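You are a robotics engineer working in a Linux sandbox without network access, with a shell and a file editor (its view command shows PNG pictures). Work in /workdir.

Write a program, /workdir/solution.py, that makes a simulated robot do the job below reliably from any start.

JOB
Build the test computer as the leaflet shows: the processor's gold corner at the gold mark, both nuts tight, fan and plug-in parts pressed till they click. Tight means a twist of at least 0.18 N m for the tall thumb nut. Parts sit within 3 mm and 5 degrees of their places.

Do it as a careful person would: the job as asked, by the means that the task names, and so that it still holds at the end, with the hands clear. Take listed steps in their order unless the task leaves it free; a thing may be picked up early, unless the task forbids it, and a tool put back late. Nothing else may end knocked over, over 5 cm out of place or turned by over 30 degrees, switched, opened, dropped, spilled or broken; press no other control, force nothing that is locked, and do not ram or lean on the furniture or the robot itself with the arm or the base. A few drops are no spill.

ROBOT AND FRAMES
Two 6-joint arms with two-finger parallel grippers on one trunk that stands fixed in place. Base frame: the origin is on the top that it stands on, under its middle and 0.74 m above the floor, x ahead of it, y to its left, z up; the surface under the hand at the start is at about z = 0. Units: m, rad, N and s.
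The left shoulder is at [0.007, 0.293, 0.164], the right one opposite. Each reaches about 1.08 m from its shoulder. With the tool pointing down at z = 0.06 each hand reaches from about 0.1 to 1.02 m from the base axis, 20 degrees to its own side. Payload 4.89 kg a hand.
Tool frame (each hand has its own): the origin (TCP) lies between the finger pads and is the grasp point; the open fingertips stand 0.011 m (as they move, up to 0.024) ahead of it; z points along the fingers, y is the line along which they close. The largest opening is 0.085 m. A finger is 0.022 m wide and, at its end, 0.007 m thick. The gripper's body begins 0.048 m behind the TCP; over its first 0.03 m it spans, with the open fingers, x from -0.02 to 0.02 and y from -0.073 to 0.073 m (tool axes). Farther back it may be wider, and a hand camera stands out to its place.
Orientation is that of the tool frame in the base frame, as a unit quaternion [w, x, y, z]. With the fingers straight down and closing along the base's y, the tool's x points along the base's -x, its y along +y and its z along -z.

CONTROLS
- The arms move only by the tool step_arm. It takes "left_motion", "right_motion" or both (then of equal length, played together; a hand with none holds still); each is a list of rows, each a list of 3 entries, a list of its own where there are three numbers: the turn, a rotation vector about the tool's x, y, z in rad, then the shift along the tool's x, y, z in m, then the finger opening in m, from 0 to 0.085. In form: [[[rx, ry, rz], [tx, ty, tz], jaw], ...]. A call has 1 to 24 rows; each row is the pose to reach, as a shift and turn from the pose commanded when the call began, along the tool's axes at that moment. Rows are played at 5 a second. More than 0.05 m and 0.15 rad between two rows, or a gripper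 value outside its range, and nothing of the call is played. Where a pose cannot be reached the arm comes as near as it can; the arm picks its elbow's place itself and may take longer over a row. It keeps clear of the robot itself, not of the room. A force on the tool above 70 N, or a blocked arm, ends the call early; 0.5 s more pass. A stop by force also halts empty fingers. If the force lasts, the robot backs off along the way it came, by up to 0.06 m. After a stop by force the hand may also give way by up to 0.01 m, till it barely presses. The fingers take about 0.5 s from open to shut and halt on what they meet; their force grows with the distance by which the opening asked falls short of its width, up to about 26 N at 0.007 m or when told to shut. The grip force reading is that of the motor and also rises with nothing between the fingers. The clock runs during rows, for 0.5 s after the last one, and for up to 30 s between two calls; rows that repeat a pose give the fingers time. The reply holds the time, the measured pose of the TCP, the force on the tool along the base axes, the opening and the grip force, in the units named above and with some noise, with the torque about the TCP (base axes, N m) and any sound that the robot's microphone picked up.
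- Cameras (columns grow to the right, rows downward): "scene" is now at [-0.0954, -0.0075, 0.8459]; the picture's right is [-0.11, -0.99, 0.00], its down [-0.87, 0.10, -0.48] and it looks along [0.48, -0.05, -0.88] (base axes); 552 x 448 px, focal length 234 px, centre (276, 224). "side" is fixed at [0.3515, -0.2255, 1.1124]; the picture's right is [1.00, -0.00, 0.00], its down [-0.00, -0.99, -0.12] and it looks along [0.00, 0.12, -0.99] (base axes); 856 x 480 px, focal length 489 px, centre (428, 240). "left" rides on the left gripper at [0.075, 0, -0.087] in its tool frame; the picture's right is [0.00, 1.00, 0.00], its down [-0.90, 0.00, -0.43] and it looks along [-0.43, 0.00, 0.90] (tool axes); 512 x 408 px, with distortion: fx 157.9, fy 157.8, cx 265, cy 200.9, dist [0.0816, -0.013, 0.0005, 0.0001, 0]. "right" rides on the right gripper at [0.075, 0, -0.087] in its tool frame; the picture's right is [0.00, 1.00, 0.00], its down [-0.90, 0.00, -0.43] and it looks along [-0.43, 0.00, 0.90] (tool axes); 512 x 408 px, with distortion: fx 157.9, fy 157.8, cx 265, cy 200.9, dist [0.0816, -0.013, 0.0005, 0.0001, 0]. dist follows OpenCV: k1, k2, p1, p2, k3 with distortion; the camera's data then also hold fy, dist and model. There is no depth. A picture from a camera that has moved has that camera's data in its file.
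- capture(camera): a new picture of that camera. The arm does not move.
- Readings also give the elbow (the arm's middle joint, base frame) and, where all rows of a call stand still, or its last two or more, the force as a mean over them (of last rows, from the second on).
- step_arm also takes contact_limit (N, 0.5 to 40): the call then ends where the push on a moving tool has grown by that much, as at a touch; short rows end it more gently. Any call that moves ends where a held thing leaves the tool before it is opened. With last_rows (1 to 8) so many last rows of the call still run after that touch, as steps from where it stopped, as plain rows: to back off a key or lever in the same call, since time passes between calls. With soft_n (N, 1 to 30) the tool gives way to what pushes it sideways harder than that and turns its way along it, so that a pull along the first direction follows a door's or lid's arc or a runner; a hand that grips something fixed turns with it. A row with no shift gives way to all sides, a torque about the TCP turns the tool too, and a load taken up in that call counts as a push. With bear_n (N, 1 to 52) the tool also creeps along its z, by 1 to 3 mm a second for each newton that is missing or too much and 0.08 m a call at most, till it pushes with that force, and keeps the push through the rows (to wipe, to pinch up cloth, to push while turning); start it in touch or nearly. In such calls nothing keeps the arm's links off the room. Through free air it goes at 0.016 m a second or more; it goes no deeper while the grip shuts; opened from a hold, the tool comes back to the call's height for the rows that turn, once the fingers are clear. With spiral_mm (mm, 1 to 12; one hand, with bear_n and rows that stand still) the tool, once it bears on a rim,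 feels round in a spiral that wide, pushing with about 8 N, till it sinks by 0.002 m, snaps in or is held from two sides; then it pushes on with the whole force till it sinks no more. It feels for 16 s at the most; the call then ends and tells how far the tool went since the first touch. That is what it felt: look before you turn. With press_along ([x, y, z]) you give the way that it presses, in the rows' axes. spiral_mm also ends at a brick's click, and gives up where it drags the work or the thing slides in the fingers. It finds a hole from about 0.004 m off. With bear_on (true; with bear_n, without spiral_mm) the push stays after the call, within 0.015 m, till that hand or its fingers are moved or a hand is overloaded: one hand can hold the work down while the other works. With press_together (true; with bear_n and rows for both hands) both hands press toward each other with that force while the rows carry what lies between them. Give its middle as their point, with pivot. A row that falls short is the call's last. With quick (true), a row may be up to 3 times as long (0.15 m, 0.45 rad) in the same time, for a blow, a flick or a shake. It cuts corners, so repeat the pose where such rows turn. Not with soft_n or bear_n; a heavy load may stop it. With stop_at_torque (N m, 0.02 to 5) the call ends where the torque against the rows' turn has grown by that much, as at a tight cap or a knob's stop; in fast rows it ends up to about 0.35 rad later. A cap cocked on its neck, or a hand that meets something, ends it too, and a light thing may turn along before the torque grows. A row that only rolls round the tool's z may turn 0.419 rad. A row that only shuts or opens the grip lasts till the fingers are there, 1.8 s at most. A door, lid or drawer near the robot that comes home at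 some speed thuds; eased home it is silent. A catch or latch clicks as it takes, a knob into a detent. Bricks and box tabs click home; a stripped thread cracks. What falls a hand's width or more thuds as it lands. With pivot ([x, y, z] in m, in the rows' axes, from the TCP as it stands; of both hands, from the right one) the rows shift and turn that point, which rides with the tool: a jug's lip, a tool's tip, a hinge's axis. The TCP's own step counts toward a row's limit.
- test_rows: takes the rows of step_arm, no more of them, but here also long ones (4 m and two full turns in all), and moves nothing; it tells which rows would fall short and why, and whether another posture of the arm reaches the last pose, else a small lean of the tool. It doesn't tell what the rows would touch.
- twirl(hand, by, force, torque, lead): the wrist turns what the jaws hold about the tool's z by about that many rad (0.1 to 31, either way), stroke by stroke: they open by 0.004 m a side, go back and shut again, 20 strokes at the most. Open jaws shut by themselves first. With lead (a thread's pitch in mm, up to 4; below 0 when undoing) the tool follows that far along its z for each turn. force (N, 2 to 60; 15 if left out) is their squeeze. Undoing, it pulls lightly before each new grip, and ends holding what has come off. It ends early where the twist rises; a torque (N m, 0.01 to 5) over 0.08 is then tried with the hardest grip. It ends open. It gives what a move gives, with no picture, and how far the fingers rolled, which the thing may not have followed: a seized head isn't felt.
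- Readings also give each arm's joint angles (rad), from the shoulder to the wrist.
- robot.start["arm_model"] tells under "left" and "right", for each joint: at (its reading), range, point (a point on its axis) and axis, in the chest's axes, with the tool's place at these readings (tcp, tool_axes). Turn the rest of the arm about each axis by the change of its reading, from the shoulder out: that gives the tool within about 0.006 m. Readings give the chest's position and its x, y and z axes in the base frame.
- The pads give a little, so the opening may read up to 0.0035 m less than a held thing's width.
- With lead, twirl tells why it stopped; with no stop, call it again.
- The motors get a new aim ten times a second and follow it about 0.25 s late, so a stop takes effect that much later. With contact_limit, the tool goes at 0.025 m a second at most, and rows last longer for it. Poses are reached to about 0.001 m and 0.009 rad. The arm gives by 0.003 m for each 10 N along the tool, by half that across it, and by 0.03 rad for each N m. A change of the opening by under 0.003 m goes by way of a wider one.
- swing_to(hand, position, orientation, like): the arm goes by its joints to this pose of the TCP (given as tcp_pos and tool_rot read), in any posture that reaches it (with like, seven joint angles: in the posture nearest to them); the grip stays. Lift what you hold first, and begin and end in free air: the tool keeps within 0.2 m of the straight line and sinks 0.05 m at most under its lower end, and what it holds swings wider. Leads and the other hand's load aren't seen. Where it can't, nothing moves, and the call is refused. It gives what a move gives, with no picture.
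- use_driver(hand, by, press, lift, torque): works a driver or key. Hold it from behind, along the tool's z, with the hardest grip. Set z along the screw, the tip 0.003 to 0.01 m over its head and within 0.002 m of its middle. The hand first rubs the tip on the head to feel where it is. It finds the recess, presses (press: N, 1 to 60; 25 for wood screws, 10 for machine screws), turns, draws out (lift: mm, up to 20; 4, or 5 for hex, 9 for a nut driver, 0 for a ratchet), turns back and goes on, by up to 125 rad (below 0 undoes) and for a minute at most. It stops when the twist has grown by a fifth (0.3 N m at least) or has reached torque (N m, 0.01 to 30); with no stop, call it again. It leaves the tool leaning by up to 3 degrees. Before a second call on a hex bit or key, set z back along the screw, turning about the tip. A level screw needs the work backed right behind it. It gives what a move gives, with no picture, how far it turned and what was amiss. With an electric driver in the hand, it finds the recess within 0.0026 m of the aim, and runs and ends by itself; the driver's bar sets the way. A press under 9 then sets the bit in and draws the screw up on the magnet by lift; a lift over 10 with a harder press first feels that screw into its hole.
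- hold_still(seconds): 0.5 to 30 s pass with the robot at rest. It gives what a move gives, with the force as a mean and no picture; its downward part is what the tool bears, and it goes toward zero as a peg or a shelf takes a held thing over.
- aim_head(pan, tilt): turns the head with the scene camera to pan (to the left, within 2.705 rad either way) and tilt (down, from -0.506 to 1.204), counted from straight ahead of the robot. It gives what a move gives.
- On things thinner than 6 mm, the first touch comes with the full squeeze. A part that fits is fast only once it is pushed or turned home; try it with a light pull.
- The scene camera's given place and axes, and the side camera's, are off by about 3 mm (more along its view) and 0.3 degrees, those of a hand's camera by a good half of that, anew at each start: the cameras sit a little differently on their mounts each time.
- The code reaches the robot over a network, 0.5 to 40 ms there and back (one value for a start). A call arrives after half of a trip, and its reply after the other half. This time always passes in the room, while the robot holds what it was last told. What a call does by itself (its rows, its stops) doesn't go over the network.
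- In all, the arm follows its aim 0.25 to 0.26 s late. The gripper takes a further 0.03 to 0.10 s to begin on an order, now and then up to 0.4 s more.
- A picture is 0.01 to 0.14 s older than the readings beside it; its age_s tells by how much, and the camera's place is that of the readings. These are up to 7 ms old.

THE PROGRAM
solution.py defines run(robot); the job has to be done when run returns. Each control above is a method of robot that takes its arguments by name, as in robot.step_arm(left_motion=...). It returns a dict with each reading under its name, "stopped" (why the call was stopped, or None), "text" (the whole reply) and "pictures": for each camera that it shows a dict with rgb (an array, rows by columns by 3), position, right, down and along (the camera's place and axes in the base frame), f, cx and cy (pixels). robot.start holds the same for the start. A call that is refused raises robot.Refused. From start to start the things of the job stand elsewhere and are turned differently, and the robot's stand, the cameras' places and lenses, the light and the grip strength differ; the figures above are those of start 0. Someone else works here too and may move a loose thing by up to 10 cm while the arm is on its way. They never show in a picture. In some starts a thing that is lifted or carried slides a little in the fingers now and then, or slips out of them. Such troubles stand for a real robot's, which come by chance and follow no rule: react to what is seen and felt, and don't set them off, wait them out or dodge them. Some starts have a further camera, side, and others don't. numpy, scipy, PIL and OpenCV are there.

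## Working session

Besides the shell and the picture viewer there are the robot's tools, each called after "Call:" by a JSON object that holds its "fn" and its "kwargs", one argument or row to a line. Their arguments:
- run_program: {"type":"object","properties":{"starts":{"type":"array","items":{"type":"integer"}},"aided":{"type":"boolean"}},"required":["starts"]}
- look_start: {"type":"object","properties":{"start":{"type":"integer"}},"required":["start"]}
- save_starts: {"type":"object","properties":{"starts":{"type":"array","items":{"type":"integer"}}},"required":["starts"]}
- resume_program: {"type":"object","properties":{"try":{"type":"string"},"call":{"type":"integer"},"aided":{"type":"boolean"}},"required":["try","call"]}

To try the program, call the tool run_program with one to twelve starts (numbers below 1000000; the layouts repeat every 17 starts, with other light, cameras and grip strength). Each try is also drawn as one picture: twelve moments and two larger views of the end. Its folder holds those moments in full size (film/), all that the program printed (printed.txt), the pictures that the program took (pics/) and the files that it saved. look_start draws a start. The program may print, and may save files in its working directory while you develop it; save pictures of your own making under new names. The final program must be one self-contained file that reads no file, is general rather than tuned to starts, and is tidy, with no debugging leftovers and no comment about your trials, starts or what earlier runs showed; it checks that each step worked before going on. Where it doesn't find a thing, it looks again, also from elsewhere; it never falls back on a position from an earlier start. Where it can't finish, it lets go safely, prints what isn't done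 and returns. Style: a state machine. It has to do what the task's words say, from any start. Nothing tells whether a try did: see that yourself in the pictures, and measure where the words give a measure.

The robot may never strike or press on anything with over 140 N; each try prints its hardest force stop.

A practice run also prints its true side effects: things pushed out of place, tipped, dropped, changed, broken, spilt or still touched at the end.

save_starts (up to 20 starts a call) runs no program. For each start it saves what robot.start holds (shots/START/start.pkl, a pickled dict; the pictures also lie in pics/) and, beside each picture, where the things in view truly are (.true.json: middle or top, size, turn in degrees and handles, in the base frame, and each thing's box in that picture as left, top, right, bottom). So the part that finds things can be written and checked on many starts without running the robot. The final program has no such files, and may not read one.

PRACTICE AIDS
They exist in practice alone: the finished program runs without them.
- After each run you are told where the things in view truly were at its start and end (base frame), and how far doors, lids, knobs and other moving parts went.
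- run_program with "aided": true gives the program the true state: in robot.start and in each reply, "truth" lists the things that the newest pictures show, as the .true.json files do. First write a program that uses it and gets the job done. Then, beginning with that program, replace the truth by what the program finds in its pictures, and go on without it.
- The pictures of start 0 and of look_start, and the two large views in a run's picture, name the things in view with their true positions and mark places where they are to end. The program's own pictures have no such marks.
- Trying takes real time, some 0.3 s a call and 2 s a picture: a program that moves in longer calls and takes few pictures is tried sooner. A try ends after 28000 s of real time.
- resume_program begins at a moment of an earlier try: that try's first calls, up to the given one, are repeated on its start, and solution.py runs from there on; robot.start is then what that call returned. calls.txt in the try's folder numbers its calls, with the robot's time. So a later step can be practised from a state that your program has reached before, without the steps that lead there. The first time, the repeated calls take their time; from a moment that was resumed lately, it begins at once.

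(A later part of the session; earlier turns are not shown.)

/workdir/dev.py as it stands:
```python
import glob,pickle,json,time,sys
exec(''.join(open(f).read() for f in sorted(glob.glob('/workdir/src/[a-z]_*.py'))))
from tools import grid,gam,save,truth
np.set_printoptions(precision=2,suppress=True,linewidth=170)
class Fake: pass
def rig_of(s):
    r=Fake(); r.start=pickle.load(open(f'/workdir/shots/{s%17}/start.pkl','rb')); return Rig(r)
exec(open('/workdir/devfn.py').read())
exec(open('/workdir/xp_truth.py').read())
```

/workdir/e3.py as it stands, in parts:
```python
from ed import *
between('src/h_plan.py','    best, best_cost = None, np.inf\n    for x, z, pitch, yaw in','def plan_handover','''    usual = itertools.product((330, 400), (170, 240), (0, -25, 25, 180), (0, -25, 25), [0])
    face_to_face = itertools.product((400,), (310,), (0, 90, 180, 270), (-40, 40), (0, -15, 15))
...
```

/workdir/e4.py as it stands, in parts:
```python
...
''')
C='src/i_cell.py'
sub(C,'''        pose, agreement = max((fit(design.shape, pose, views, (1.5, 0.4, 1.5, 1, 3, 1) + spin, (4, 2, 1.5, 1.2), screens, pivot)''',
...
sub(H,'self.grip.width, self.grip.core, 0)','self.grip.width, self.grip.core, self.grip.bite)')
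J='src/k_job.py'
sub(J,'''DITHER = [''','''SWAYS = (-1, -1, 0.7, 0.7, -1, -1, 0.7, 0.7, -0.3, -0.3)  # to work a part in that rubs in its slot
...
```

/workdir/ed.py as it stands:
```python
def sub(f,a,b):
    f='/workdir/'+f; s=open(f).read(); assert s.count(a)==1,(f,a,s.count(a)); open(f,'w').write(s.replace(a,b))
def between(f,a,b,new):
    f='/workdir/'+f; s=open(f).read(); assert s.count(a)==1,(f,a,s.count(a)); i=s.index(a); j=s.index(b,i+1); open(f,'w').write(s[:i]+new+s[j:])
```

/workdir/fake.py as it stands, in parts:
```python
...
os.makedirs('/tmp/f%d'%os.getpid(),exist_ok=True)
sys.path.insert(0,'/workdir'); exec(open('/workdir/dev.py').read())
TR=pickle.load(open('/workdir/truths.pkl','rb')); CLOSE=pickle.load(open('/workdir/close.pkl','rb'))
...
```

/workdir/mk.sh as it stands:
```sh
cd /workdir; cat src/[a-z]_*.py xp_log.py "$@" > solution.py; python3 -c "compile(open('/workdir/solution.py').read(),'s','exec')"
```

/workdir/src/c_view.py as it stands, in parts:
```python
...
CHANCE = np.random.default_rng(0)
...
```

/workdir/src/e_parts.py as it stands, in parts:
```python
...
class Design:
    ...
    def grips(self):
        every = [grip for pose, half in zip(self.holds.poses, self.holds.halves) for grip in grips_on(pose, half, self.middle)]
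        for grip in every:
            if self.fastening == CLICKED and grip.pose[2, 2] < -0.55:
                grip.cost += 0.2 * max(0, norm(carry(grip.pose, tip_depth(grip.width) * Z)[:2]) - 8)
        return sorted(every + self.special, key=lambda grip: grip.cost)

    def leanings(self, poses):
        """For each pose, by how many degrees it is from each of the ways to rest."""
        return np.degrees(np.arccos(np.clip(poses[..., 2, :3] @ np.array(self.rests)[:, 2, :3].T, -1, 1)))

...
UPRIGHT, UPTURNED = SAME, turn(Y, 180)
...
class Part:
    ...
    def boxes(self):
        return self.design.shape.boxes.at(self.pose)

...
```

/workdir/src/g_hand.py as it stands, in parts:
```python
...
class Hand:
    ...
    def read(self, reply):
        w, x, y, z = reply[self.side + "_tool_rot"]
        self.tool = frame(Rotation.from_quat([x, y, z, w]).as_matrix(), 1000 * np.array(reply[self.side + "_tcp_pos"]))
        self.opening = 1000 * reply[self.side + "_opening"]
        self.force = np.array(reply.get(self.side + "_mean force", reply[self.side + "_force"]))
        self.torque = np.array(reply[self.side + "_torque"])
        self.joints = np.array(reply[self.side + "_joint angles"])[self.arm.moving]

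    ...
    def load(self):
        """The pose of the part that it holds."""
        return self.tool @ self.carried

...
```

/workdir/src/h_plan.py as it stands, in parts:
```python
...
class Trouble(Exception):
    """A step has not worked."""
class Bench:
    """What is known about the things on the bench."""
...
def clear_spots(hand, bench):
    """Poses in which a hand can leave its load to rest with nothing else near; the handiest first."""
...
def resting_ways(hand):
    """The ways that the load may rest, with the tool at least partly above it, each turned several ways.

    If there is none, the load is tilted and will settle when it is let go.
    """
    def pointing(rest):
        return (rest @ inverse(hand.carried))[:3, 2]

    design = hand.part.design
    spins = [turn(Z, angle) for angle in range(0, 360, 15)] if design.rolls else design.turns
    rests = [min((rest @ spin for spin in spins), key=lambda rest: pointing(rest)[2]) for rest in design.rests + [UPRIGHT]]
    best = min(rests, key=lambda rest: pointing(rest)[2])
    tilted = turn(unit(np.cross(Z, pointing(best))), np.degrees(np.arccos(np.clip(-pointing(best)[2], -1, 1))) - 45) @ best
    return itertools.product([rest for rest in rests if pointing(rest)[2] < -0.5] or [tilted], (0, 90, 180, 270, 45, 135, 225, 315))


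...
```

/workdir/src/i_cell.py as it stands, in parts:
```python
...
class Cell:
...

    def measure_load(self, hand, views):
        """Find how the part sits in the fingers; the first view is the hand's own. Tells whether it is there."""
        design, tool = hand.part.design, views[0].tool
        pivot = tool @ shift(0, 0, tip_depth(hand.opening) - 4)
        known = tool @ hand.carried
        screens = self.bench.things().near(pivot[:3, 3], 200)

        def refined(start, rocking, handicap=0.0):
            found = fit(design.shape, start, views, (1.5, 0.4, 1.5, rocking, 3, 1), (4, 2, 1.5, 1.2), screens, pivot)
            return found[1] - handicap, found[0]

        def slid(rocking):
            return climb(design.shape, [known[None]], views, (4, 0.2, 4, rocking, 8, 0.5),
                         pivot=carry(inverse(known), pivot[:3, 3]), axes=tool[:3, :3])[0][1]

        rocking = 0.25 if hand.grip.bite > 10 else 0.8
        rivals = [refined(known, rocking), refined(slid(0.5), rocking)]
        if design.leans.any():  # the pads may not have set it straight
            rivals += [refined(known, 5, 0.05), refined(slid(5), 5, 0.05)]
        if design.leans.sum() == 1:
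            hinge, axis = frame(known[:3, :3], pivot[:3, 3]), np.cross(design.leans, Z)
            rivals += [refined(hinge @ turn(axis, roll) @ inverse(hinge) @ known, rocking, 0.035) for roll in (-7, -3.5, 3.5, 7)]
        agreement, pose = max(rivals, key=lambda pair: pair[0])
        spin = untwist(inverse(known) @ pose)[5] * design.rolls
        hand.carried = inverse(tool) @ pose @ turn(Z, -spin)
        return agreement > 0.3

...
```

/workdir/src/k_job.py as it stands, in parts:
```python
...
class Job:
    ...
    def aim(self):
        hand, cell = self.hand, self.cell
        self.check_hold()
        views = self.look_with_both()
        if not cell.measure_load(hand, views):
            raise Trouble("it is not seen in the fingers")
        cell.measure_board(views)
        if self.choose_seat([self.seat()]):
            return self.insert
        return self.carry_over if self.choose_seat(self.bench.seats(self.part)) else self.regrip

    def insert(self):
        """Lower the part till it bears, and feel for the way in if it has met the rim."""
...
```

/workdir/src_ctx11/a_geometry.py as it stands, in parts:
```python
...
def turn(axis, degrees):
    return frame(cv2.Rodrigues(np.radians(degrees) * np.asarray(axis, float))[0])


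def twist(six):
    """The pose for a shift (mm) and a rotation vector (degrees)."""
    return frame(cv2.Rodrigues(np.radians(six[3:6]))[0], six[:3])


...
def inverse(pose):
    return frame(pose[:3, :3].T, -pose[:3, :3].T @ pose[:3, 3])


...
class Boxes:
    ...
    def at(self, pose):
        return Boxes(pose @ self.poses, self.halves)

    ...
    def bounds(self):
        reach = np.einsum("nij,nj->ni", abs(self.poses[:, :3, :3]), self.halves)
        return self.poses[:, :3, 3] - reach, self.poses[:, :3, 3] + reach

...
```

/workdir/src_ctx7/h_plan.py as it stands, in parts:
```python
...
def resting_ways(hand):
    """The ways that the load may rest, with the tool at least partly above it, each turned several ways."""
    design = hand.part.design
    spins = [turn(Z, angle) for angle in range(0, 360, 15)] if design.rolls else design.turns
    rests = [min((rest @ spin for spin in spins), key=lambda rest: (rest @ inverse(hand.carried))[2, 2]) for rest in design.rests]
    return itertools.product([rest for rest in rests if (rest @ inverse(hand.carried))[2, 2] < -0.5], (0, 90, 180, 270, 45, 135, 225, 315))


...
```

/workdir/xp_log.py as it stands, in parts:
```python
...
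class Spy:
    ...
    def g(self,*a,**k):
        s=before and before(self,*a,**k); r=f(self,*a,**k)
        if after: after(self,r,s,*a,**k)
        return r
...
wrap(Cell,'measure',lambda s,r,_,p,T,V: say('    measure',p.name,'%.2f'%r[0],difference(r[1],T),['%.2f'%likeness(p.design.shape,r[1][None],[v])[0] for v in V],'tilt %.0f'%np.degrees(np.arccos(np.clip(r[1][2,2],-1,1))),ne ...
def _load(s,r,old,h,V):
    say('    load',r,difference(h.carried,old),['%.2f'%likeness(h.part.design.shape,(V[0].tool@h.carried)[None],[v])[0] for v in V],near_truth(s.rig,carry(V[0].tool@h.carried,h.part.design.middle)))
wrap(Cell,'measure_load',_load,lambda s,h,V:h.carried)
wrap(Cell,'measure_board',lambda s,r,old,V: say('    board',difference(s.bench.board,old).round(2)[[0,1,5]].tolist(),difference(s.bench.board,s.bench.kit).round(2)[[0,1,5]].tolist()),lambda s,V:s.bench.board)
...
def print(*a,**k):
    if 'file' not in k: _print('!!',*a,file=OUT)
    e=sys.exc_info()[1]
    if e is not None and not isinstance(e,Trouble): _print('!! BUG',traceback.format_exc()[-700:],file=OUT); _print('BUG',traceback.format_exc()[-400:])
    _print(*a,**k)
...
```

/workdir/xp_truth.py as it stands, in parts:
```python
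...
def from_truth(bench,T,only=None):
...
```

```bash
cd /workdir && cat > /tmp/e.py <<'E'
import sys; sys.path.insert(0,'/workdir')
from ed import *
sub('src/i_cell.py','''    def measure_load(self, hand, views):
        """Find how the part sits in the fingers; the first view is the hand's own. Tells whether it is there."""
''','''    def measure_load(self, hand, views, wary=False):
        """Find how the part sits in the fingers; the first view is the hand's own. Tells whether it is there.

        wary: the part has missed its socket, so it may well sit askew.
        """
''')
sub('src/i_cell.py','''        if design.leans.sum() == 1:
            hinge''','''        if wary and design.leans.sum() == 1:
            hinge''')
sub('src/k_job.py','''        if not cell.measure_load(hand, views):
            raise Trouble("it is not seen in the fingers")
        cell.measure_board''','''        if not cell.measure_load(hand, views, self.misses > 0):
            raise Trouble("it is not seen in the fingers")
        cell.measure_board''')
E
python3 /tmp/e.py && sh mk.sh && export OMP_NUM_THREADS=1 OPENBLAS_NUM_THREADS=1; (timeout 500 python3 fake.py 0 6 > /tmp/o1 2>&1 & timeout 500 python3 fake.py 14 15 > /tmp/o2 2>&1; wait); cat /tmp/o1 /tmp/o2; grep -A8 "^plan buzzer" /tmp/fake14.txt | head -40; grep -A1 "^plan buzzer" /tmp/fake6.txt
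```

```text
BUG Traceback (most recent call last):
  File "<string>", line 2089, in run
  File "<string>", line 46, in g
  File "<string>", line 2367, in aim
  File "<string>", line 46, in g
TypeError: <lambda>() takes 3 positional arguments but 4 were given

processor: <lambda>() takes 3 positional arguments but 4 were given
BUG Traceback (most recent call last):
  File "<string>", line 2089, in run
  File "<string>", line 46, in g
  File "<string>", line 2367, in aim
  File "<string>", line 46, in g
TypeError: <lambda>() takes 3 positional arguments but 4 were given

processor: <lambda>() takes 3 positional arguments but 4 were given
BUG Traceback (most recent call last):
  File "<string>", line 2089, in run
  File "<string>", line 46, in g
  File "<string>", line 2367, in aim
  File "<string>", line 46, in g
TypeError: <lambda>() takes 3 positional arguments but 4 were given

processor: <lambda>() takes 3 positional arguments but 4 were given
BUG Traceback (most recent call last):
  File "<string>", line 2089, in run
  File "<string>", line 46, in g
  File "<string>", line 2367, in aim
  File "<string>", line 46, in g
TypeError: <lambda>() takes 3 positional arguments but 4 were given

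processor: <lambda>() takes 3 positional arguments but 4 were given
BUG Traceback (most recent call last):
  File "<string>", line 2089, in run
  File "<string>", line 46, in g
  File "<string>", line 2367, in aim
  File "<string>", line 46, in g
TypeError: <lambda>() takes 3 positional arguments but 4 were given

processor: <lambda>() takes 3 positional arguments but 4 were given
BUG Traceback (most recent call last):
  File "<string>", line 2089, in run
  File "<string>", line 46, in g
  File "<string>", line 2367, in aim
  File "<string>", line 46, in g
TypeError: <lambda>() takes 3 positional arguments but 4 were given

processor: <lambda>() takes 3 positional arguments but 4 were given
BUG Traceback (most recent call last):
  File "<string>", line 2089, in run
  File "<string>", line 46, in g
  File "<string>", line 2367, in aim
  File "<string>", line 46, in g
TypeError: <lambda>() takes 3 positional arguments but 4 were given

processor: <lambda>() takes 3 positional arguments but 4 were given
BUG Traceback (most recent call last):
  File "<string>", line 2089, in run
  File "<string>", line 46, in g
  File "<string>", line 2367, in aim
  File "<string>", line 46, in g
TypeError: <lambda>() takes 3 positional arguments but 4 were given

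processor: <lambda>() takes 3 positional arguments but 4 were given
BUG Traceback (most recent call last):
  File "<string>", line 2089, in run
  File "<string>", line 46, in g
  File "<string>", line 2367, in aim
  File "<string>", line 46, in g
TypeError: <lambda>() takes 3 positional arguments but 4 were given

processor: <lambda>() takes 3 positional arguments but 4 were given
BUG Traceback (most recent call last):
  File "<string>", line 2089, in run
  File "<string>", line 46, in g
  File "<string>", line 2367, in aim
  File "<string>", line 46, in g
TypeError: <lambda>() takes 3 positional arguments but 4 were given

processor: <lambda>() takes 3 positional arguments but 4 were given
BUG Traceback (most recent call last):
  File "<string>", line 2089, in run
  File "<string>", line 46, in g
  File "<string>", line 2367, in aim
  File "<string>", line 46, in g
TypeError: <lambda>() takes 3 positional arguments but 4 were given

processor: <lambda>() takes 3 positional arguments but 4 were given
BUG Traceback (most recent call last):
  File "<string>", line 2089, in run
  File "<string>", line 46, in g
  File "<string>", line 2367, in aim
  File "<string>", line 46, in g
TypeError: <lambda>() takes 3 positional arguments but 4 were given

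processor: <lambda>() takes 3 positional arguments but 4 were given
BUG Traceback (most recent call last):
  File "<string>", line 2089, in run
  File "<string>", line 46, in g
  File "<string>", line 2367, in aim
  File "<string>", line 46, in g
TypeError: <lambda>() takes 3 positional arguments but 4 were given

processor: <lambda>() takes 3 positional arguments but 4 were given
Not done: processor, copper block, cooler, nut 1, nut 2, fan, memory module 1, memory module 2, memory module 3, memory module 4, network card, buzzer, battery, disk drive
0 sim 458 pics 65 cpu 38
BUG Traceback (most recent call last):
  File "<string>", line 2089, in run
  File "<string>", line 46, in g
  File "<string>", line 2367, in aim
  File "<string>", line 46, in g
TypeError: <lambda>() takes 3 positional arguments but 4 were given

processor: <lambda>() takes 3 positional arguments but 4 were given
BUG Traceback (most recent call last):
  File "<string>", line 2089, in run
  File "<string>", line 46, in g
  File "<string>", line 2367, in aim
  File "<string>", line 46, in g
TypeError: <lambda>() takes 3 positional arguments but 4 were given

processor: <lambda>() takes 3 positional arguments but 4 were given
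BUG Traceback (most recent call last):
  File "<string>", line 2089, in run
  File "<string>", line 46, in g
  File "<string>", line 2367, in aim
  File "<string>", line 46, in g
TypeError: <lambda>() takes 3 positional arguments but 4 were given

processor: <lambda>() takes 3 positional arguments but 4 were given
BUG Traceback (most recent call last):
  File "<string>", line 2089, in run
  File "<string>", line 46, in g
  File "<string>", line 2367, in aim
  File "<string>", line 46, in g
TypeError: <lambda>() takes 3 positional arguments but 4 were given

processor: <lambda>() takes 3 positional arguments but 4 were given
BUG Traceback (most recent call last):
  File "<string>", line 2089, in run
  File "<string>", line 46, in g
  File "<string>", line 2367, in aim
  File "<string>", line 46, in g
TypeError: <lambda>() takes 3 positional arguments but 4 were given

processor: <lambda>() takes 3 positional arguments but 4 were given
BUG Traceback (most recent call last):
  File "<string>", line 2089, in run
  File "<string>", line 46, in g
  File "<string>", line 2367, in aim
  File "<string>", line 46, in g
TypeError: <lambda>() takes 3 positional arguments but 4 were given

processor: <lambda>() takes 3 positional arguments but 4 were given
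BUG Traceback (most recent call last):
  File "<string>", line 2089, in run
  File "<string>", line 46, in g
  File "<string>", line 2367, in aim
  File "<string>", line 46, in g
TypeError: <lambda>() takes 3 positional arguments but 4 were given

processor: <lambda>() takes 3 positional arguments but 4 were given
BUG Traceback (most recent call last):
  File "<string>", line 2089, in run
  File "<string>", line 46, in g
  File "<string>", line 2367, in aim
  File "<string>", line 46, in g
TypeError: <lambda>() takes 3 positional arguments but 4 were given

processor: <lambda>() takes 3 positional arguments but 4 were given
BUG Traceback (most recent call last):
  File "<string>", line 2089, in run
  File "<string>", line 46, in g
  File "<string>", line 2367, in aim
  File "<string>", line 46, in g
TypeError: <lambda>() takes 3 positional arguments but 4 were given

processor: <lambda>() takes 3 positional arguments but 4 were given
BUG Traceback (most recent call last):
  File "<string>", line 2089, in run
  File "<string>", line 46, in g
  File "<string>", line 2367, in aim
  File "<string>", line 46, in g
TypeError: <lambda>() takes 3 positional arguments but 4 were given

processor: <lambda>() takes 3 positional arguments but 4 were given
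BUG Traceback (most recent call last):
  File "<string>", line 2089, in run
  File "<string>", line 46, in g
  File "<string>", line 2367, in aim
  File "<string>", line 46, in g
TypeError: <lambda>() takes 3 positional arguments but 4 were given

processor: <lambda>() takes 3 positional arguments but 4 were given
BUG Traceback (most recent call last):
  File "<string>", line 2089, in run
  File "<string>", line 46, in g
  File "<string>", line 2367, in aim
  File "<string>", line 46, in g
TypeError: <lambda>() takes 3 positional arguments but 4 were given

processor: <lambda>() takes 3 positional arguments but 4 were given
BUG Traceback (most recent call last):
  File "<string>", line 2089, in run
  File "<string>", line 46, in g
  File "<string>", line 2367, in aim
  File "<string>", line 46, in g
TypeError: <lambda>() takes 3 positional arguments but 4 were given

processor: <lambda>() takes 3 positional arguments but 4 were given
Not done: processor, copper block, cooler, nut 1, nut 2, fan, memory module 1, memory module 2, memory module 3, memory module 4, network card, buzzer, battery, disk drive
6 sim 437 pics 65 cpu 38
BUG Traceback (most recent call last):
  File "<string>", line 2089, in run
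  File "<string>", line 46, in g
  File "<string>", line 2367, in aim
  File "<string>", line 46, in g
TypeError: <lambda>() takes 3 positional arguments but 4 were given

processor: <lambda>() takes 3 positional arguments but 4 were given
BUG Traceback (most recent call last):
  File "<string>", line 2089, in run
  File "<string>", line 46, in g
  File "<string>", line 2367, in aim
  File "<string>", line 46, in g
TypeError: <lambda>() takes 3 positional arguments but 4 were given

processor: <lambda>() takes 3 positional arguments but 4 were given
BUG Traceback (most recent call last):
  File "<string>", line 2089, in run
  File "<string>", line 46, in g
  File "<string>", line 2367, in aim
  File "<string>", line 46, in g
TypeError: <lambda>() takes 3 positional arguments but 4 were given

processor: <lambda>() takes 3 positional arguments but 4 were given
BUG Traceback (most recent call last):
  File "<string>", line 2089, in run
  File "<string>", line 46, in g
  File "<string>", line 2367, in aim
  File "<string>", line 46, in g
TypeError: <lambda>() takes 3 positional arguments but 4 were given

processor: <lambda>() takes 3 positional arguments but 4 were given
BUG Traceback (most recent call last):
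  File "<string>", line 2089, in run
  File "<string>", line 46, in g
  File "<string>", line 2367, in aim
  File "<string>", line 46, in g
TypeError: <lambda>() takes 3 positional arguments but 4 were given

processor: <lambda>() takes 3 positional arguments but 4 were given
BUG Traceback (most recent call last):
  File "<string>", line 2089, in run
  File "<string>", line 46, in g
  File "<string>", line 2367, in aim
  File "<string>", line 46, in g
TypeError: <lambda>() takes 3 positional arguments but 4 were given

processor: <lambda>() takes 3 positional arguments but 4 were given
BUG Traceback (most recent call last):
  File "<string>", line 2089, in run
  File "<string>", line 46, in g
  File "<string>", line 2367, in aim
  File "<string>", line 46, in g
TypeError: <lambda>() takes 3 positional arguments but 4 were given

processor: <lambda>() takes 3 positional arguments but 4 were given
BUG Traceback (most recent call last):
  File "<string>", line 2089, in run
  File "<string>", line 46, in g
  File "<string>", line 2367, in aim
  File "<string>", line 46, in g
TypeError: <lambda>() takes 3 positional arguments but 4 were given

processor: <lambda>() takes 3 positional arguments but 4 were given
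BUG Traceback (most recent call last):
  File "<string>", line 2089, in run
  File "<string>", line 46, in g
  File "<string>", line 2367, in aim
  File "<string>", line 46, in g
TypeError: <lambda>() takes 3 positional arguments but 4 were given

processor: <lambda>() takes 3 positional arguments but 4 were given
BUG Traceback (most recent call last):
  File "<string>", line 2089, in run
  File "<string>", line 46, in g
  File "<string>", line 2367, in aim
  File "<string>", line 46, in g
TypeError: <lambda>() takes 3 positional arguments but 4 were given

processor: <lambda>() takes 3 positional arguments but 4 were given
BUG Traceback (most recent call last):
  File "<string>", line 2089, in run
  File "<string>", line 46, in g
  File "<string>", line 2367, in aim
  File "<string>", line 46, in g
TypeError: <lambda>() takes 3 positional arguments but 4 were given

processor: <lambda>() takes 3 positional arguments but 4 were given
BUG Traceback (most recent call last):
  File "<string>", line 2089, in run
  File "<string>", line 46, in g
  File "<string>", line 2367, in aim
  File "<string>", line 46, in g
TypeError: <lambda>() takes 3 positional arguments but 4 were given

processor: <lambda>() takes 3 positional arguments but 4 were given
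BUG Traceback (most recent call last):
  File "<string>", line 2089, in run
  File "<string>", line 46, in g
  File "<string>", line 2367, in aim
  File "<string>", line 46, in g
TypeError: <lambda>() takes 3 positional arguments but 4 were given

processor: <lambda>() takes 3 positional arguments but 4 were given
Not done: processor, copper block, cooler, nut 1, nut 2, fan, memory module 1, memory module 2, memory module 3, memory module 4, network card, buzzer, battery, disk drive
14 sim 432 pics 65 cpu 41
BUG Traceback (most recent call last):
  File "<string>", line 2089, in run
  File "<string>", line 46, in g
  File "<string>", line 2367, in aim
  File "<string>", line 46, in g
TypeError: <lambda>() takes 3 positional arguments but 4 were given

processor: <lambda>() takes 3 positional arguments but 4 were given
BUG Traceback (most recent call last):
  File "<string>", line 2089, in run
  File "<string>", line 46, in g
  File "<string>", line 2367, in aim
  File "<string>", line 46, in g
TypeError: <lambda>() takes 3 positional arguments but 4 were given

processor: <lambda>() takes 3 positional arguments but 4 were given
BUG Traceback (most recent call last):
  File "<string>", line 2089, in run
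  File "<string>", line 46, in g
  File "<string>", line 2367, in aim
  File "<string>", line 46, in g
TypeError: <lambda>() takes 3 positional arguments but 4 were given

processor: <lambda>() takes 3 positional arguments but 4 were given
BUG Traceback (most recent call last):
  File "<string>", line 2089, in run
  File "<string>", line 46, in g
  File "<string>", line 2367, in aim
  File "<string>", line 46, in g
TypeError: <lambda>() takes 3 positional arguments but 4 were given

processor: <lambda>() takes 3 positional arguments but 4 were given
BUG Traceback (most recent call last):
  File "<string>", line 2089, in run
  File "<string>", line 46, in g
  File "<string>", line 2367, in aim
  File "<string>", line 46, in g
TypeError: <lambda>() takes 3 positional arguments but 4 were given

processor: <lambda>() takes 3 positional arguments but 4 were given
BUG Traceback (most recent call last):
  File "<string>", line 2089, in run
  File "<string>", line 46, in g
  File "<string>", line 2367, in aim
  File "<string>", line 46, in g
TypeError: <lambda>() takes 3 positional arguments but 4 were given

processor: <lambda>() takes 3 positional arguments but 4 were given
BUG Traceback (most recent call last):
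  File "<string>", line 2089, in run
  File "<string>", line 46, in g
  File "<string>", line 2367, in aim
  File "<string>", line 46, in g
TypeError: <lambda>() takes 3 positional arguments but 4 were given

processor: <lambda>() takes 3 positional arguments but 4 were given
BUG Traceback (most recent call last):
  File "<string>", line 2089, in run
  File "<string>", line 46, in g
  File "<string>", line 2367, in aim
  File "<string>", line 46, in g
TypeError: <lambda>() takes 3 positional arguments but 4 were given

processor: <lambda>() takes 3 positional arguments but 4 were given
BUG Traceback (most recent call last):
  File "<string>", line 2089, in run
  File "<string>", line 46, in g
  File "<string>", line 2367, in aim
  File "<string>", line 46, in g
TypeError: <lambda>() takes 3 positional arguments but 4 were given

processor: <lambda>() takes 3 positional arguments but 4 were given
BUG Traceback (most recent call last):
  File "<string>", line 2089, in run
  File "<string>", line 46, in g
  File "<string>", line 2367, in aim
  File "<string>", line 46, in g
TypeError: <lambda>() takes 3 positional arguments but 4 were given

processor: <lambda>() takes 3 positional arguments but 4 were given
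BUG Traceback (most recent call last):
  File "<string>", line 2089, in run
  File "<string>", line 46, in g
  File "<string>", line 2367, in aim
  File "<string>", line 46, in g
TypeError: <lambda>() takes 3 positional arguments but 4 were given

processor: <lambda>() takes 3 positional arguments but 4 were given
BUG Traceback (most recent call last):
  File "<string>", line 2089, in run
  File "<string>", line 46, in g
  File "<string>", line 2367, in aim
  File "<string>", line 46, in g
TypeError: <lambda>() takes 3 positional arguments but 4 were given

processor: <lambda>() takes 3 positional arguments but 4 were given
BUG Traceback (most recent call last):
  File "<string>", line 2089, in run
  File "<string>", line 46, in g
  File "<string>", line 2367, in aim
  File "<string>", line 46, in g
TypeError: <lambda>() takes 3 positional arguments but 4 were given

processor: <lambda>() takes 3 positional arguments but 4 were given
Not done: processor, copper block, cooler, nut 1, nut 2, fan, memory module 1, memory module 2, memory module 3, memory module 4, network card, buzzer, battery, disk drive
15 sim 399 pics 65 cpu 34
```

```bash
cd /workdir && sed -i 's/def _load(s,r,old,h,V):/def _load(s,r,old,h,V,*a):/; s/lambda s,h,V:h.carried)/lambda s,h,V,*a:h.carried)/' xp_log.py && sh mk.sh && export OMP_NUM_THREADS=1 OPENBLAS_NUM_THREADS=1; (timeout 500 python3 fake.py 0 6 > /tmp/o1 2>&1 & timeout 500 python3 fake.py 14 15 > /tmp/o2 2>&1; wait); cat /tmp/o1 /tmp/o2 | head -20 | cut -c1-200; for n in 0 6 14 15; do grep -A1 "^plan buzzer" /tmp/fake$n.txt | grep -v "^plan\|^--" | head -3| cut -c1-200; done
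```

```text
The test computer is built.
0 sim 670 pics 134 cpu 59
The test computer is built.
6 sim 679 pics 136 cpu 63
IK? grasp memory module 2
IK? grasp memory module 2
IK? grasp memory module 2
IK? grasp memory module 2
The test computer is built.
14 sim 681 pics 133 cpu 84
The test computer is built.
15 sim 690 pics 136 cpu 53
    l w17 o33 c8.3+3.0 tip[ 5. -1.  4.] z[ 1.  -0.3 -0. ] y[ 0.3  1.  -0. ] -> r w17 o33 c6.6+2.1 tip[-0. -0. 16.] z[ 0.  0. -1.] y[-1.   0.3  0. ] PASS
    l w17 o33 c6.3+1.8 tip[ 0.  0. 14.] z[0. 0. 1.] y[0.9 0.5 0. ] -> r w17 o33 c6.6+2.1 tip[-0. -0. 16.] z[ 0.  0. -1.] y[-1.   0.3  0. ] PASS
    l w17 o27 c10.0+5.3 tip[-2. -1.  3.] z[ 0.7  0.2 -0.7] y[-0.3  1.   0. ] -> - 
    l w17 o33 c3.3+1.7 tip[ 0.  0. 10.] z[ 0.  0. -1.] y[1. 0. 0.] -> l w17 o33 c3.3+3.4 tip[ 0.  0. 10.] z[ 0.  0. -1.] y[1. 0. 0.] 
    l w17 o33 c8.3+2.6 tip[5. 0. 4.] z[1. 0. 0.] y[-0. -1.  0.] -> r w17 o33 c6.6+2.4 tip[-0. -0. 16.] z[ 0.  0. -1.] y[-1.   0.3  0. ] PASS
```

```bash
cd /workdir && python3 - <<'E'
from ed import *
sub('src/h_plan.py','for rest in design.rests + [UPRIGHT]]','for rest in design.rests]')
E
cat > a8.py <<'E'
exec(open('/workdir/dev.py').read())
TR=pickle.load(open('/workdir/truths.pkl','rb'))
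for n in map(int,sys.argv[1:]):
  rig=rig_of(n); b=Bench(); from_truth(b,TR[n])
  for p in b.parts:
    if p.name in('nut 2','memory module 2','memory module 3','memory module 4'): continue
    pose=p.pose; p.pose=None; bad=0; drops=[]; t=time.time()
    G=p.design.grips[:len(p.design.grips)//2]
    for k in CHANCE.choice(len(G),8):
        h=rig.hands[k%2]; g=G[k]; h.part=p; h.grip=g; h.opening=g.width; h.carried=inverse(g.pose)@(twist(np.r_[0,0,0,0,CHANCE.normal()*8,0]))
        s=next(clear_spots(h,b),None); h.part=None
        if s is None: bad+=1; drops.append(('none',g.pose[:3,2].round(1).tolist()))
        else: drops.append('%.0f/%.0f'%(p.design.shape.boxes.at(s).bounds()[0][:,2].min(),p.design.leanings(s).min()))
    p.pose=pose
    print(n,p.name,*drops,'%.0fs'%(time.time()-t),flush=True)
E
export OMP_NUM_THREADS=1 OPENBLAS_NUM_THREADS=1; (timeout 500 python3 a8.py 0 > /tmp/o1 2>&1 & timeout 500 python3 a8.py 14 > /tmp/o2 2>&1; wait); cat /tmp/o1 /tmp/o2 | head -30 | cut -c1-200
```

```text
0 processor 8/25 -0/0 19/0 8/33 8/25 8/45 3/25 8/45 1s
0 copper block 5/0 -0/118 19/0 8/53 8/0 3/0 0/0 0/115 2s
0 cooler -0/0 0/0 0/0 0/0 0/0 0/25 0/0 0/0 1s
0 nut 1 8/77 3/0 0/0 10/0 0/0 8/58 8/0 0/0 1s
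0 fan ('none', [0.0, 0.0, 1.0]) 0/0 -0/0 8/0 0/45 0/25 13/0 4/0 2s
0 memory module 1 0/25 -0/45 7/0 0/45 0/0 0/0 0/45 -0/45 1s
0 network card 0/45 3/34 0/41 0/25 -0/45 8/27 0/43 0/40 1s
0 buzzer 5/63 10/90 8/110 -0/31 8/60 8/90 8/75 -0/0 2s
0 battery 0/34 -0/41 0/41 -0/0 0/25 0/0 0/45 0/0 1s
0 disk drive 0/25 -0/0 0/0 0/45 0/25 -0/0 0/45 -0/39 1s
14 processor 0/25 -0/0 19/0 -0/33 0/25 -0/45 3/25 0/45 1s
14 copper block 13/0 8/118 11/0 0/53 0/0 11/0 0/0 8/115 2s
14 cooler -0/0 0/0 0/0 0/0 0/0 0/25 0/0 0/0 1s
14 nut 1 0/77 11/0 8/0 18/0 8/0 0/58 -0/0 8/0 1s
14 fan 2/0 0/0 -0/0 -0/0 0/45 0/25 13/0 4/0 2s
14 memory module 1 0/25 -0/45 7/0 0/45 0/0 0/0 0/45 -0/45 1s
14 network card 0/45 3/34 0/41 0/25 -0/45 8/27 0/43 0/40 1s
14 buzzer 13/63 10/90 8/110 8/31 8/60 8/90 8/75 -0/0 2s
14 battery 0/34 -0/41 0/41 -0/0 0/25 0/0 0/45 0/0 1s
14 disk drive 0/25 -0/0 0/0 0/45 0/25 -0/0 0/45 -0/39 1s
```

```bash
cd /workdir && cat > /tmp/t.py <<'E'
exec(open('/workdir/dev.py').read())
TR=pickle.load(open('/workdir/truths.pkl','rb'))
n=0
rig=rig_of(n); b=Bench(); from_truth(b,TR[n]); p=b.parts[5]; p.pose=None
G=[g for g in p.design.grips if g.pose[2,2]>.99]
for h in rig.hands:
  r=[]
  for g in G[::8]:
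    for tl in (0,10):
      h.part=p; h.grip=g; h.opening=g.width; h.carried=inverse(g.pose)@turn(Y,tl)
      r.append(len(list(itertools.islice(clear_spots(h,b),5)))); h.part=None
  print(h.side,r)
E
timeout 400 python3 /tmp/t.py; grep -n "def clear_spots" -A22 src/h_plan.py
```

```text
left [5, 5, 5, 5, 5, 5, 5, 5, 5, 5, 5, 5, 5, 5, 5, 5, 5, 5, 5, 5, 5, 5, 5, 5, 5, 5, 5, 5, 5, 5]
right [0, 1, 0, 1, 5, 1, 5, 5, 5, 5, 5, 5, 5, 5, 5, 5, 5, 5, 5, 5, 5, 5, 5, 5, 5, 5, 5, 5, 5, 5]
272:def clear_spots(hand, bench):
273-    """Poses in which a hand can leave its load to rest with nothing else near; the handiest first."""
274-    design, things = hand.part.design, bench.things()
275-    floor, places = Floor(things), carry(bench.kit, grid_of((20, 200 * hand.sign), 240, 330))[::7]
276-    for (margin, drop), (rest, yaw) in itertools.product(((35, 0), (12, 0), (35, 25)), resting_ways(hand)):
277-        offsets = spread(-1, 1, 0.15) * (max(design.size) / 2 + margin)
278-        heights = np.array([floor.under(places[:, 0] + x, places[:, 1] + y) for x in offsets for y in offsets])
279-        level = (np.ptp(heights, axis=0) < 1) & (heights[0] < 10)
280-        nearest = sorted(places[level] + heights[0, level, None] * Z, key=lambda place: norm(place - (420, 200 * hand.sign, 0)))
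281-        pose = turn(Z, yaw) @ rest
282-        low = design.shape.boxes.at(pose).bounds()[0][:, 2].min()
283-        low = max(low - drop, hand.gripper().at(pose @ inverse(hand.carried)).bounds()[0][:, 2].min())  # the fingers may land first
284-        for place in nearest[:60:12]:
285-            spot = shift(*place - carry(pose, design.middle) * (1, 1, 0) - low * Z) @ pose
286-            tool = spot @ inverse(hand.carried)
287-            joints = hand.arm.solve(tool)
288-            if joints is not None and hand.gripper().at(tool).gap(things) > -2:
289-                if clearance(hand, joints, hand.gripper().at(shift(0, 0, -20)), things + hand.other.home_body) > 8:
290-                    yield spot
291-                    break
292-
293-
294-def drags(bench, part):
```

```bash
cd /workdir && sed -i 's/for place in nearest\[:60:12\]:/for place in nearest[:240:12]:/' src/h_plan.py && timeout 400 python3 /tmp/t.py && sh mk.sh && export OMP_NUM_THREADS=1 OPENBLAS_NUM_THREADS=1; (timeout 500 python3 fake.py 14 > /tmp/o2 2>&1; wait); cat /tmp/o2 | head -20 | cut -c1-200; for n in 14; do grep -A1 "^plan buzzer" /tmp/fake$n.txt | grep -v "^plan\|^--" | head -3| cut -c1-200; done
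```

```text
left [5, 5, 5, 5, 5, 5, 5, 5, 5, 5, 5, 5, 5, 5, 5, 5, 5, 5, 5, 5, 5, 5, 5, 5, 5, 5, 5, 5, 5, 5]
right [5, 5, 5, 5, 5, 5, 5, 5, 5, 5, 5, 5, 5, 5, 5, 5, 5, 5, 5, 5, 5, 5, 5, 5, 5, 5, 5, 5, 5, 5]
IK? grasp memory module 2
IK? grasp memory module 2
IK? grasp memory module 2
IK? grasp memory module 2
The test computer is built.
14 sim 714 pics 138 cpu 88
    l w17 o27 c10.0+5.3 tip[-2. -1.  3.] z[ 0.7  0.2 -0.7] y[-0.3  1.   0. ] -> - 
    l w17 o33 c7.9+4.0 tip[ 2.  1. 14.] z[ 0.9  0.2 -0.3] y[-0.3  1.   0. ] -> - 
    l w17 o33 c8.3+2.0 tip[5. 1. 4.] z[1.  0.3 0. ] y[-0.3  1.   0. ] -> r w17 o33 c6.6+2.2 tip[-0. -0. 16.] z[ 0.  0. -1.] y[-1.   0.3  0. ] PASS
```

Call:
{"fn": "run_program", "kwargs": {
  "starts": [14,15,16,5],
  "aided": true
}}

```text
start 14: the program ran to its end; ended at 1437 s after 834 calls; force stops 0; side effects: none; picture: runs/022_start14/film.png
truly, at the start (base frame, m): salvaged processor middle [0.165, 0.155, 0.02], turned -90.0 degrees; copper block middle [0.165, 0.225, 0.022], turned -90.0 degrees; finned cooler middle [0.447, 0.285, 0.023], turned 97.0 degrees; backup battery middle [0.401, -0.326, 0.02], turned 78.0 degrees; tall thumb nut middle [0.388, 0.113, 0.027], turned 118.0 degrees; tall thumb nut middle [0.328, 0.241, 0.027], turned 5.0 degrees; cooling fan middle [0.231, 0.271, 0.022], turned -24.0 degrees; memory module middle [0.215, -0.264, 0.025], turned -90.0 degrees; memory module middle [0.215, -0.224, 0.025], turned -90.0 degrees; memory module middle [0.215, -0.304, 0.025], turned -90.0 degrees; memory module middle [0.215, -0.344, 0.025], turned -90.0 degrees; network card middle [0.395, 0.051, 0.014], turned -1.0 degrees; buzzer middle [0.192, 0.328, 0.017], turned 39.0 degrees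; disk drive middle [0.35, 0.29, 0.058], turned -90.0 degrees; leaflet middle [0.574, -0.014, 0.133], turned -92.0 degrees; computer kitting board middle [0.275, -0.035, 0.016], turned -90.0 degrees
truly, at the end (base frame, m): salvaged processor middle [0.265, -0.006, 0.028], turned -90.0 degrees; copper block middle [0.265, -0.006, 0.035], turned -90.0 degrees; finned cooler middle [0.266, -0.007, 0.057], turned 90.0 degrees; backup battery middle [0.16, 0.001, 0.031], turned 90.0 degrees; tall thumb nut middle [0.265, 0.041, 0.063], turned 42.0 degrees; tall thumb nut middle [0.265, -0.053, 0.063], turned -155.0 degrees; cooling fan middle [0.266, -0.007, 0.076], turned -90.0 degrees; memory module middle [0.232, -0.092, 0.039], turned -90.0 degrees; memory module middle [0.232, -0.113, 0.039], turned -90.0 degrees; memory module middle [0.233, -0.133, 0.039], turned -90.0 degrees; memory module middle [0.233, -0.153, 0.039], turned -90.0 degrees; network card middle [0.196, 0.01, 0.048], turned -90.0 degrees; buzzer middle [0.169, -0.067, 0.033], turned -90.0 degrees; disk drive middle [0.258, 0.083, 0.07], turned -90.0 degrees; red thumb nut middle [0.275, 0.722, 0.083], turned -90.0 degrees; computer kitting board middle [0.275, -0.035, 0.016], turned -90.0 degrees
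memory module 4: it has slipped in the fingers, or out of them
buzzer: the fingers met something
buzzer: it has moved too far in the fingers to be passed on
The test computer is built.

start 15: the program ran to its end; ended at 1338 s after 827 calls; force stops 0; side effects: none; picture: runs/022_start15/film.png
truly, at the start (base frame, m): salvaged processor middle [0.265, 0.205, 0.02], turned -90.0 degrees; copper block middle [0.265, 0.275, 0.022], turned -90.0 degrees; finned cooler middle [0.558, 0.297, 0.023], turned 137.0 degrees; backup battery middle [0.49, -0.255, 0.021], turned 69.0 degrees; tall thumb nut middle [0.443, 0.25, 0.027], turned -121.0 degrees; tall thumb nut middle [0.354, 0.323, 0.027], turned 153.0 degrees; cooling fan middle [0.319, 0.415, 0.013], turned -31.0 degrees; memory module middle [0.315, -0.214, 0.025], turned -90.0 degrees; memory module middle [0.315, -0.174, 0.025], turned -90.0 degrees; memory module middle [0.314, -0.254, 0.025], turned -90.0 degrees; memory module middle [0.315, -0.294, 0.025], turned -90.0 degrees; network card middle [0.412, -0.281, 0.019], turned 147.0 degrees; buzzer middle [0.448, 0.452, 0.009], turned -133.0 degrees; disk drive middle [0.45, 0.34, 0.058], turned -90.0 degrees; leaflet middle [0.651, -0.004, 0.133], turned -90.0 degrees; computer kitting board middle [0.375, 0.015, 0.016], turned -90.0 degrees
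truly, at the end (base frame, m): salvaged processor middle [0.364, 0.044, 0.028], turned -90.0 degrees; copper block middle [0.364, 0.044, 0.035], turned -91.0 degrees; finned cooler middle [0.365, 0.043, 0.057], turned 90.0 degrees; backup battery middle [0.491, -0.255, 0.021], turned 69.0 degrees; tall thumb nut middle [0.364, -0.003, 0.063], turned 128.0 degrees; tall thumb nut middle [0.364, 0.091, 0.063], turned 20.0 degrees; cooling fan middle [0.365, 0.043, 0.076], turned -90.0 degrees; memory module middle [0.331, -0.042, 0.039], turned -90.0 degrees; memory module middle [0.331, -0.062, 0.04], turned -90.0 degrees; memory module middle [0.331, -0.082, 0.039], turned -90.0 degrees; memory module middle [0.331, -0.103, 0.04], turned -90.0 degrees; network card middle [0.295, 0.06, 0.049], turned -91.0 degrees; buzzer middle [0.353, -0.006, 0.028], turned -104.0 degrees; disk drive middle [0.45, 0.34, 0.058], turned -90.0 degrees; computer test bed middle [0.329, 0.016, 0.031], turned -90.0 degrees; scrap tray middle [0.245, 0.695, 0.013], turned -92.0 degrees
buzzer: it has moved too far in the fingers to be passed on
buzzer: the right hand was stopped on its way
buzzer: the left hand was stopped on its way
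buzzer: the left hand was stopped on its way
buzzer: the left hand was stopped on its way
buzzer: the left hand was stopped on its way
buzzer: the left hand was stopped on its way
buzzer: the left hand was stopped on its way
buzzer: the left hand was stopped on its way
buzzer: the left hand was stopped on its way
buzzer: the left hand was stopped on its way
buzzer: the left hand was stopped on its way
buzzer: the left hand was stopped on its way
Not done: buzzer, battery, disk drive

start 16: the program ran to its end; ended at 1226 s after 708 calls; force stops 0; side effects: none; picture: runs/022_start16/film.png
truly, at the start (base frame, m): salvaged processor middle [0.265, 0.105, 0.02], turned -90.0 degrees; copper block middle [0.265, 0.175, 0.022], turned -90.0 degrees; finned cooler middle [0.201, 0.309, 0.019], turned -108.0 degrees; backup battery middle [0.47, -0.483, 0.016], turned 117.0 degrees; tall thumb nut middle [0.481, 0.05, 0.027], turned 162.0 degrees; tall thumb nut middle [0.379, 0.163, 0.027], turned -134.0 degrees; cooling fan middle [0.352, 0.23, 0.024], turned -147.0 degrees; memory module middle [0.315, -0.314, 0.025], turned -90.0 degrees; memory module middle [0.315, -0.274, 0.025], turned -90.0 degrees; memory module middle [0.315, -0.354, 0.025], turned -90.0 degrees; memory module middle [0.315, -0.394, 0.025], turned -90.0 degrees; network card middle [0.457, -0.372, 0.016], turned 22.0 degrees; buzzer middle [0.537, 0.105, 0.008], turned 94.0 degrees; disk drive middle [0.45, 0.24, 0.058], turned -90.0 degrees; leaflet middle [0.668, -0.05, 0.133], turned -93.0 degrees; computer kitting board middle [0.375, -0.085, 0.016], turned -90.0 degrees
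truly, at the end (base frame, m): salvaged processor middle [0.364, -0.057, 0.028], turned -90.0 degrees; copper block middle [0.364, -0.057, 0.035], turned -90.0 degrees; finned cooler middle [0.365, -0.057, 0.057], turned -90.0 degrees; backup battery middle [0.47, -0.484, 0.016], turned 118.0 degrees; tall thumb nut middle [0.364, -0.01, 0.063], turned 70.0 degrees; tall thumb nut middle [0.364, -0.104, 0.063], turned 142.0 degrees; cooling fan middle [0.365, -0.057, 0.076], turned 90.0 degrees; memory module middle [0.331, -0.143, 0.039], turned -90.0 degrees; memory module middle [0.331, -0.163, 0.039], turned -90.0 degrees; memory module middle [0.331, -0.183, 0.039], turned -90.0 degrees; memory module middle [0.331, -0.203, 0.039], turned -90.0 degrees; network card middle [0.295, -0.04, 0.049], turned -90.0 degrees; buzzer middle [0.537, 0.105, 0.008], turned 94.0 degrees; disk drive middle [0.45, 0.24, 0.058], turned -90.0 degrees; scrap tray middle [0.245, 0.595, 0.013], turned -92.0 degrees; red thumb nut middle [0.375, 0.672, 0.083], turned -90.0 degrees
cooler: the fingers did not close on it as they should
cooler: the left hand was stopped on its way
buzzer: the left hand was stopped on its way
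buzzer: it is not to be seen
Not done: buzzer, battery, disk drive

start 5: the program ran to its end; ended at 1300 s after 692 calls; force stops 0; side effects: none; picture: runs/022_start5/film.png
truly, at the start (base frame, m): salvaged processor middle [0.165, 0.155, 0.02], turned -90.0 degrees; copper block middle [0.165, 0.225, 0.022], turned -90.0 degrees; finned cooler middle [0.362, 0.37, 0.024], turned -94.0 degrees; backup battery middle [0.468, -0.322, 0.011], turned 146.0 degrees; tall thumb nut middle [0.401, 0.084, 0.027], turned 164.0 degrees; tall thumb nut middle [0.436, 0.269, 0.019], turned -92.0 degrees; cooling fan middle [0.266, 0.337, 0.02], turned 162.0 degrees; memory module middle [0.215, -0.264, 0.025], turned -90.0 degrees; memory module middle [0.215, -0.224, 0.025], turned -90.0 degrees; memory module middle [0.215, -0.304, 0.025], turned -90.0 degrees; memory module middle [0.215, -0.344, 0.025], turned -90.0 degrees; network card middle [0.305, -0.446, 0.008], turned -97.0 degrees; buzzer middle [0.187, 0.32, 0.017], turned -109.0 degrees; disk drive middle [0.35, 0.29, 0.058], turned -90.0 degrees; leaflet middle [0.549, -0.037, 0.133], turned -88.0 degrees; computer kitting board middle [0.275, -0.035, 0.016], turned -90.0 degrees
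truly, at the end (base frame, m): salvaged processor middle [0.264, -0.007, 0.028], turned -90.0 degrees; copper block middle [0.265, -0.008, 0.035], turned -90.0 degrees; finned cooler middle [0.265, -0.008, 0.057], turned 90.0 degrees; backup battery middle [0.159, 0.0, 0.031], turned -90.0 degrees; tall thumb nut middle [0.265, -0.054, 0.063], turned 67.0 degrees; tall thumb nut middle [0.264, 0.04, 0.063], turned 144.0 degrees; cooling fan middle [0.265, -0.008, 0.076], turned 90.0 degrees; memory module middle [0.232, -0.094, 0.039], turned -90.0 degrees; memory module middle [0.232, -0.113, 0.039], turned -90.0 degrees; memory module middle [0.232, -0.133, 0.039], turned -90.0 degrees; memory module middle [0.232, -0.153, 0.039], turned -90.0 degrees; network card middle [0.195, 0.009, 0.049], turned -90.0 degrees; buzzer middle [0.169, -0.069, 0.033], turned -90.0 degrees; disk drive middle [0.257, 0.081, 0.07], turned -90.0 degrees; red thumb nut middle [0.275, 0.722, 0.083], turned -90.0 degrees; computer kitting board middle [0.275, -0.035, 0.016], turned -90.0 degrees
The test computer is built.
```

```bash
cd /workdir; W=190 sh lg.sh 022_start15 "^inspect buzzer" | head -90
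```

```text
inspect buzzer #590 t989
 cred 1.18 doubt 0.00 [447.8 451.8 8.9] tilt 91 e-t[-0.2 -0.2 -0.1] y-133 t91
judge buzzer #597 t1001
 l w17 o33 c8.3+2.7 tip[5 1 4] z[1 0.3 0] y[0.3 -1 0] -> r w17 o33 c6.6+2.4 tip[0 0 16] z[0 0 -1] y[-1 0.3 0] PASS
hand_over buzzer #606 t1021
 #607 l [359.5 48.8 220.6] F [0.5 -0.4 1.1] o16.8
 #608 l [325 19.4 233.8] F [0.6 -0.2 0] o16.8
 #609 r [340.6 -69.9 278.3] F [-0.4 -0.2 0.7] o26.9
 #610 r [337.2 -64.1 284.5] F [0.3 -0.1 -0.5] o26.9
 load True [-0.9 0.1 1.6 0 3.6 -1.4] [1.22, 1.08] e-t[0.5 0 -0.9] y19 t49
!! buzzer: it has moved too far in the fingers to be passed on
recover buzzer #612 t1030
regrip buzzer #613 t1032
hand_over buzzer #615 t1036
 #616 l [325 19.7 233.6] F [-0.7 -0.5 -0.5] o16.8
 #617 r [337.3 -65.2 282.7] F [0 0 -1.1] o26.9
 load True [0.5 0 -0.9 0 0.1 -0] [1.15, 0.70] e-t[0 0.6 -0.5] y18 t51
 #620 r [337.9 -40.6 261] F [-0.1 0.3 -0.3] o26.9
 #621 r [335.6 -39.1 261.7] F [-0.7 0.3 0.2] o26.9
 #622 r [336.6 -39.4 261.8] F [1 0.2 -0.2] o26.9
 #623 r [337.7 -39.1 262.4] F [-0.1 0.1 -0.5] o26.9
 #624 r [337.5 -19.7 245.9] F [-0.8 0.9 0] o26.9
 #625 r [337.1 -19.8 246.1] F [-1.1 -0.2 0.6] o16.7
 #626 l [325.2 19.8 233.4] F [0.2 -0.1 -0.1] o24.4
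 #627 l [293.2 48 273.3] F [0.1 0.4 0] o24.4
show buzzer #627 t1052
 load True [-0.5 0.1 -1 -0.1 -1.2 -0] [0.89, 1.25] e-t[0.9 -0.3 0.8] y36 t3
 pins True 8.0 est yaw 158 e-t[0.3 -0.4 0.5] y-113 t3
 #649 r [277.1 -15.5 101.1] F [0 -0.4 0.5] o0.1 [S: the held thing left the tool; the commanded pose is now the measured one]
!! buzzer: the right hand was stopped on its way
recover buzzer #649 t1084
find buzzer #651 t1086
 guesses buzzer [311 -12 29] [400 70 29]
inspect buzzer #660 t1095
 cred 0.41 doubt 0.00 [310.8 -6 27.3] tilt 94
find buzzer #665 t1105
inspect buzzer #665 t1105
 cred 0.03 doubt 0.00 [401.9 65.9 38.7] tilt 74
find buzzer #672 t1114
 guesses buzzer [346 -3 32]
inspect buzzer #685 t1130
 cred 0.13 doubt 0.00 [346.5 -2.3 32.2] tilt 9 e-t[-6.5 3.7 4.2] y-104 t91
find buzzer #689 t1138
 guesses buzzer [24 27 72]
inspect buzzer #717 t1168
 cred 0.41 doubt 0.00 [26.8 32.3 78.4] tilt 174
find buzzer #724 t1182
 guesses buzzer
 guesses buzzer
 guesses buzzer [30 24 68]
inspect buzzer #809 t1303
 cred 0.48 doubt 0.00 [27.5 28.5 74.5] tilt 62
judge buzzer #815 t1318
 l w17 o33 c10.9+4.4 tip[9 0 20] z[0.7 0 -0.7] y[0 -1 0] -> -
 #816 l [64.3 22.7 157.5] F [0.4 0.8 0.7] o33.0 ["left hand out of reach, approached as far as the arm can: row 10 (row 10: the arm would meet the robots body; short by 0.01 m and 0.105 rad)
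!! buzzer: the left hand was stopped on its way
recover buzzer #816 t1325
inspect buzzer #816 t1325
 #817 l [75.1 -12.1 142.8] F [0.4 -0.1 -0.6] o85.2 ["left hand out of reach, approached as far as the arm can: row 6 (row 6: the arm would meet the robots body; short by 0.006 m and 0.087 ra
!! buzzer: the left hand was stopped on its way
recover buzzer #817 t1327
inspect buzzer #817 t1327
 #818 l [75.1 -12.1 142.9] F [-0.4 -0.6 0.2] o85.2 ["left hand out of reach, approached as far as the arm can: row 1 (row 1: the arm would meet the robots body; short by 0.008 m and 0.105 ra
!! buzzer: the left hand was stopped on its way
recover buzzer #818 t1328
inspect buzzer #818 t1328
 #819 l [75.2 -12.1 142.9] F [-0.4 -0.2 0.5] o85.2 ["left hand out of reach, approached as far as the arm can: row 1 (row 1: the arm would meet the robots body; short by 0.007 m and 0.105 ra
!! buzzer: the left hand was stopped on its way
recover buzzer #819 t1329
inspect buzzer #819 t1329
 #820 l [75.2 -12.1 142.9] F [-0.1 0.5 0.6] o85.2 ["left hand out of reach, approached as far as the arm can: row 1 (row 1: the arm would meet the robots body; short by 0.007 m and 0.105 rad
!! buzzer: the left hand was stopped on its way
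recover buzzer #820 t1330
inspect buzzer #820 t1330
 #821 l [75.2 -12.1 142.9] F [-0.4 0.1 -0.1] o85.2 ["left hand out of reach, approached as far as the arm can: row 1 (row 1: the arm would meet the robots body; short by 0.008 m and 0.105 ra
!! buzzer: the left hand was stopped on its way
recover buzzer #821 t1330
inspect buzzer #821 t1330
 #822 l [75.2 -12.1 142.9] F [0.9 0.8 -0.3] o85.2 ["left hand out of reach, approached as far as the arm can: row 1 (row 1: the arm would meet the robots body; short by 0.008 m and 0.105 rad
!! buzzer: the left hand was stopped on its way
recover buzzer #822 t1331
inspect buzzer #822 t1331
 #823 l [75.1 -12.1 142.9] F [0.9 -0.7 0.6] o85.2 ["left hand out of reach, approached as far as the arm can: row 1 (row 1: the arm would meet the robots body; short by 0.006 m and 0.105 rad
!! buzzer: the left hand was stopped on its way
recover buzzer #823 t1332
inspect buzzer #823 t1332
 #824 l [75.1 -12.1 142.9] F [-0.5 0.2 0.4] o85.2 ["left hand out of reach, approached as far as the arm can: row 1 (row 1: the arm would meet the robots body; short by 0.007 m and 0.105 rad
!! buzzer: the left hand was stopped on its way
recover buzzer #824 t1333
inspect buzzer #824 t1333
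```

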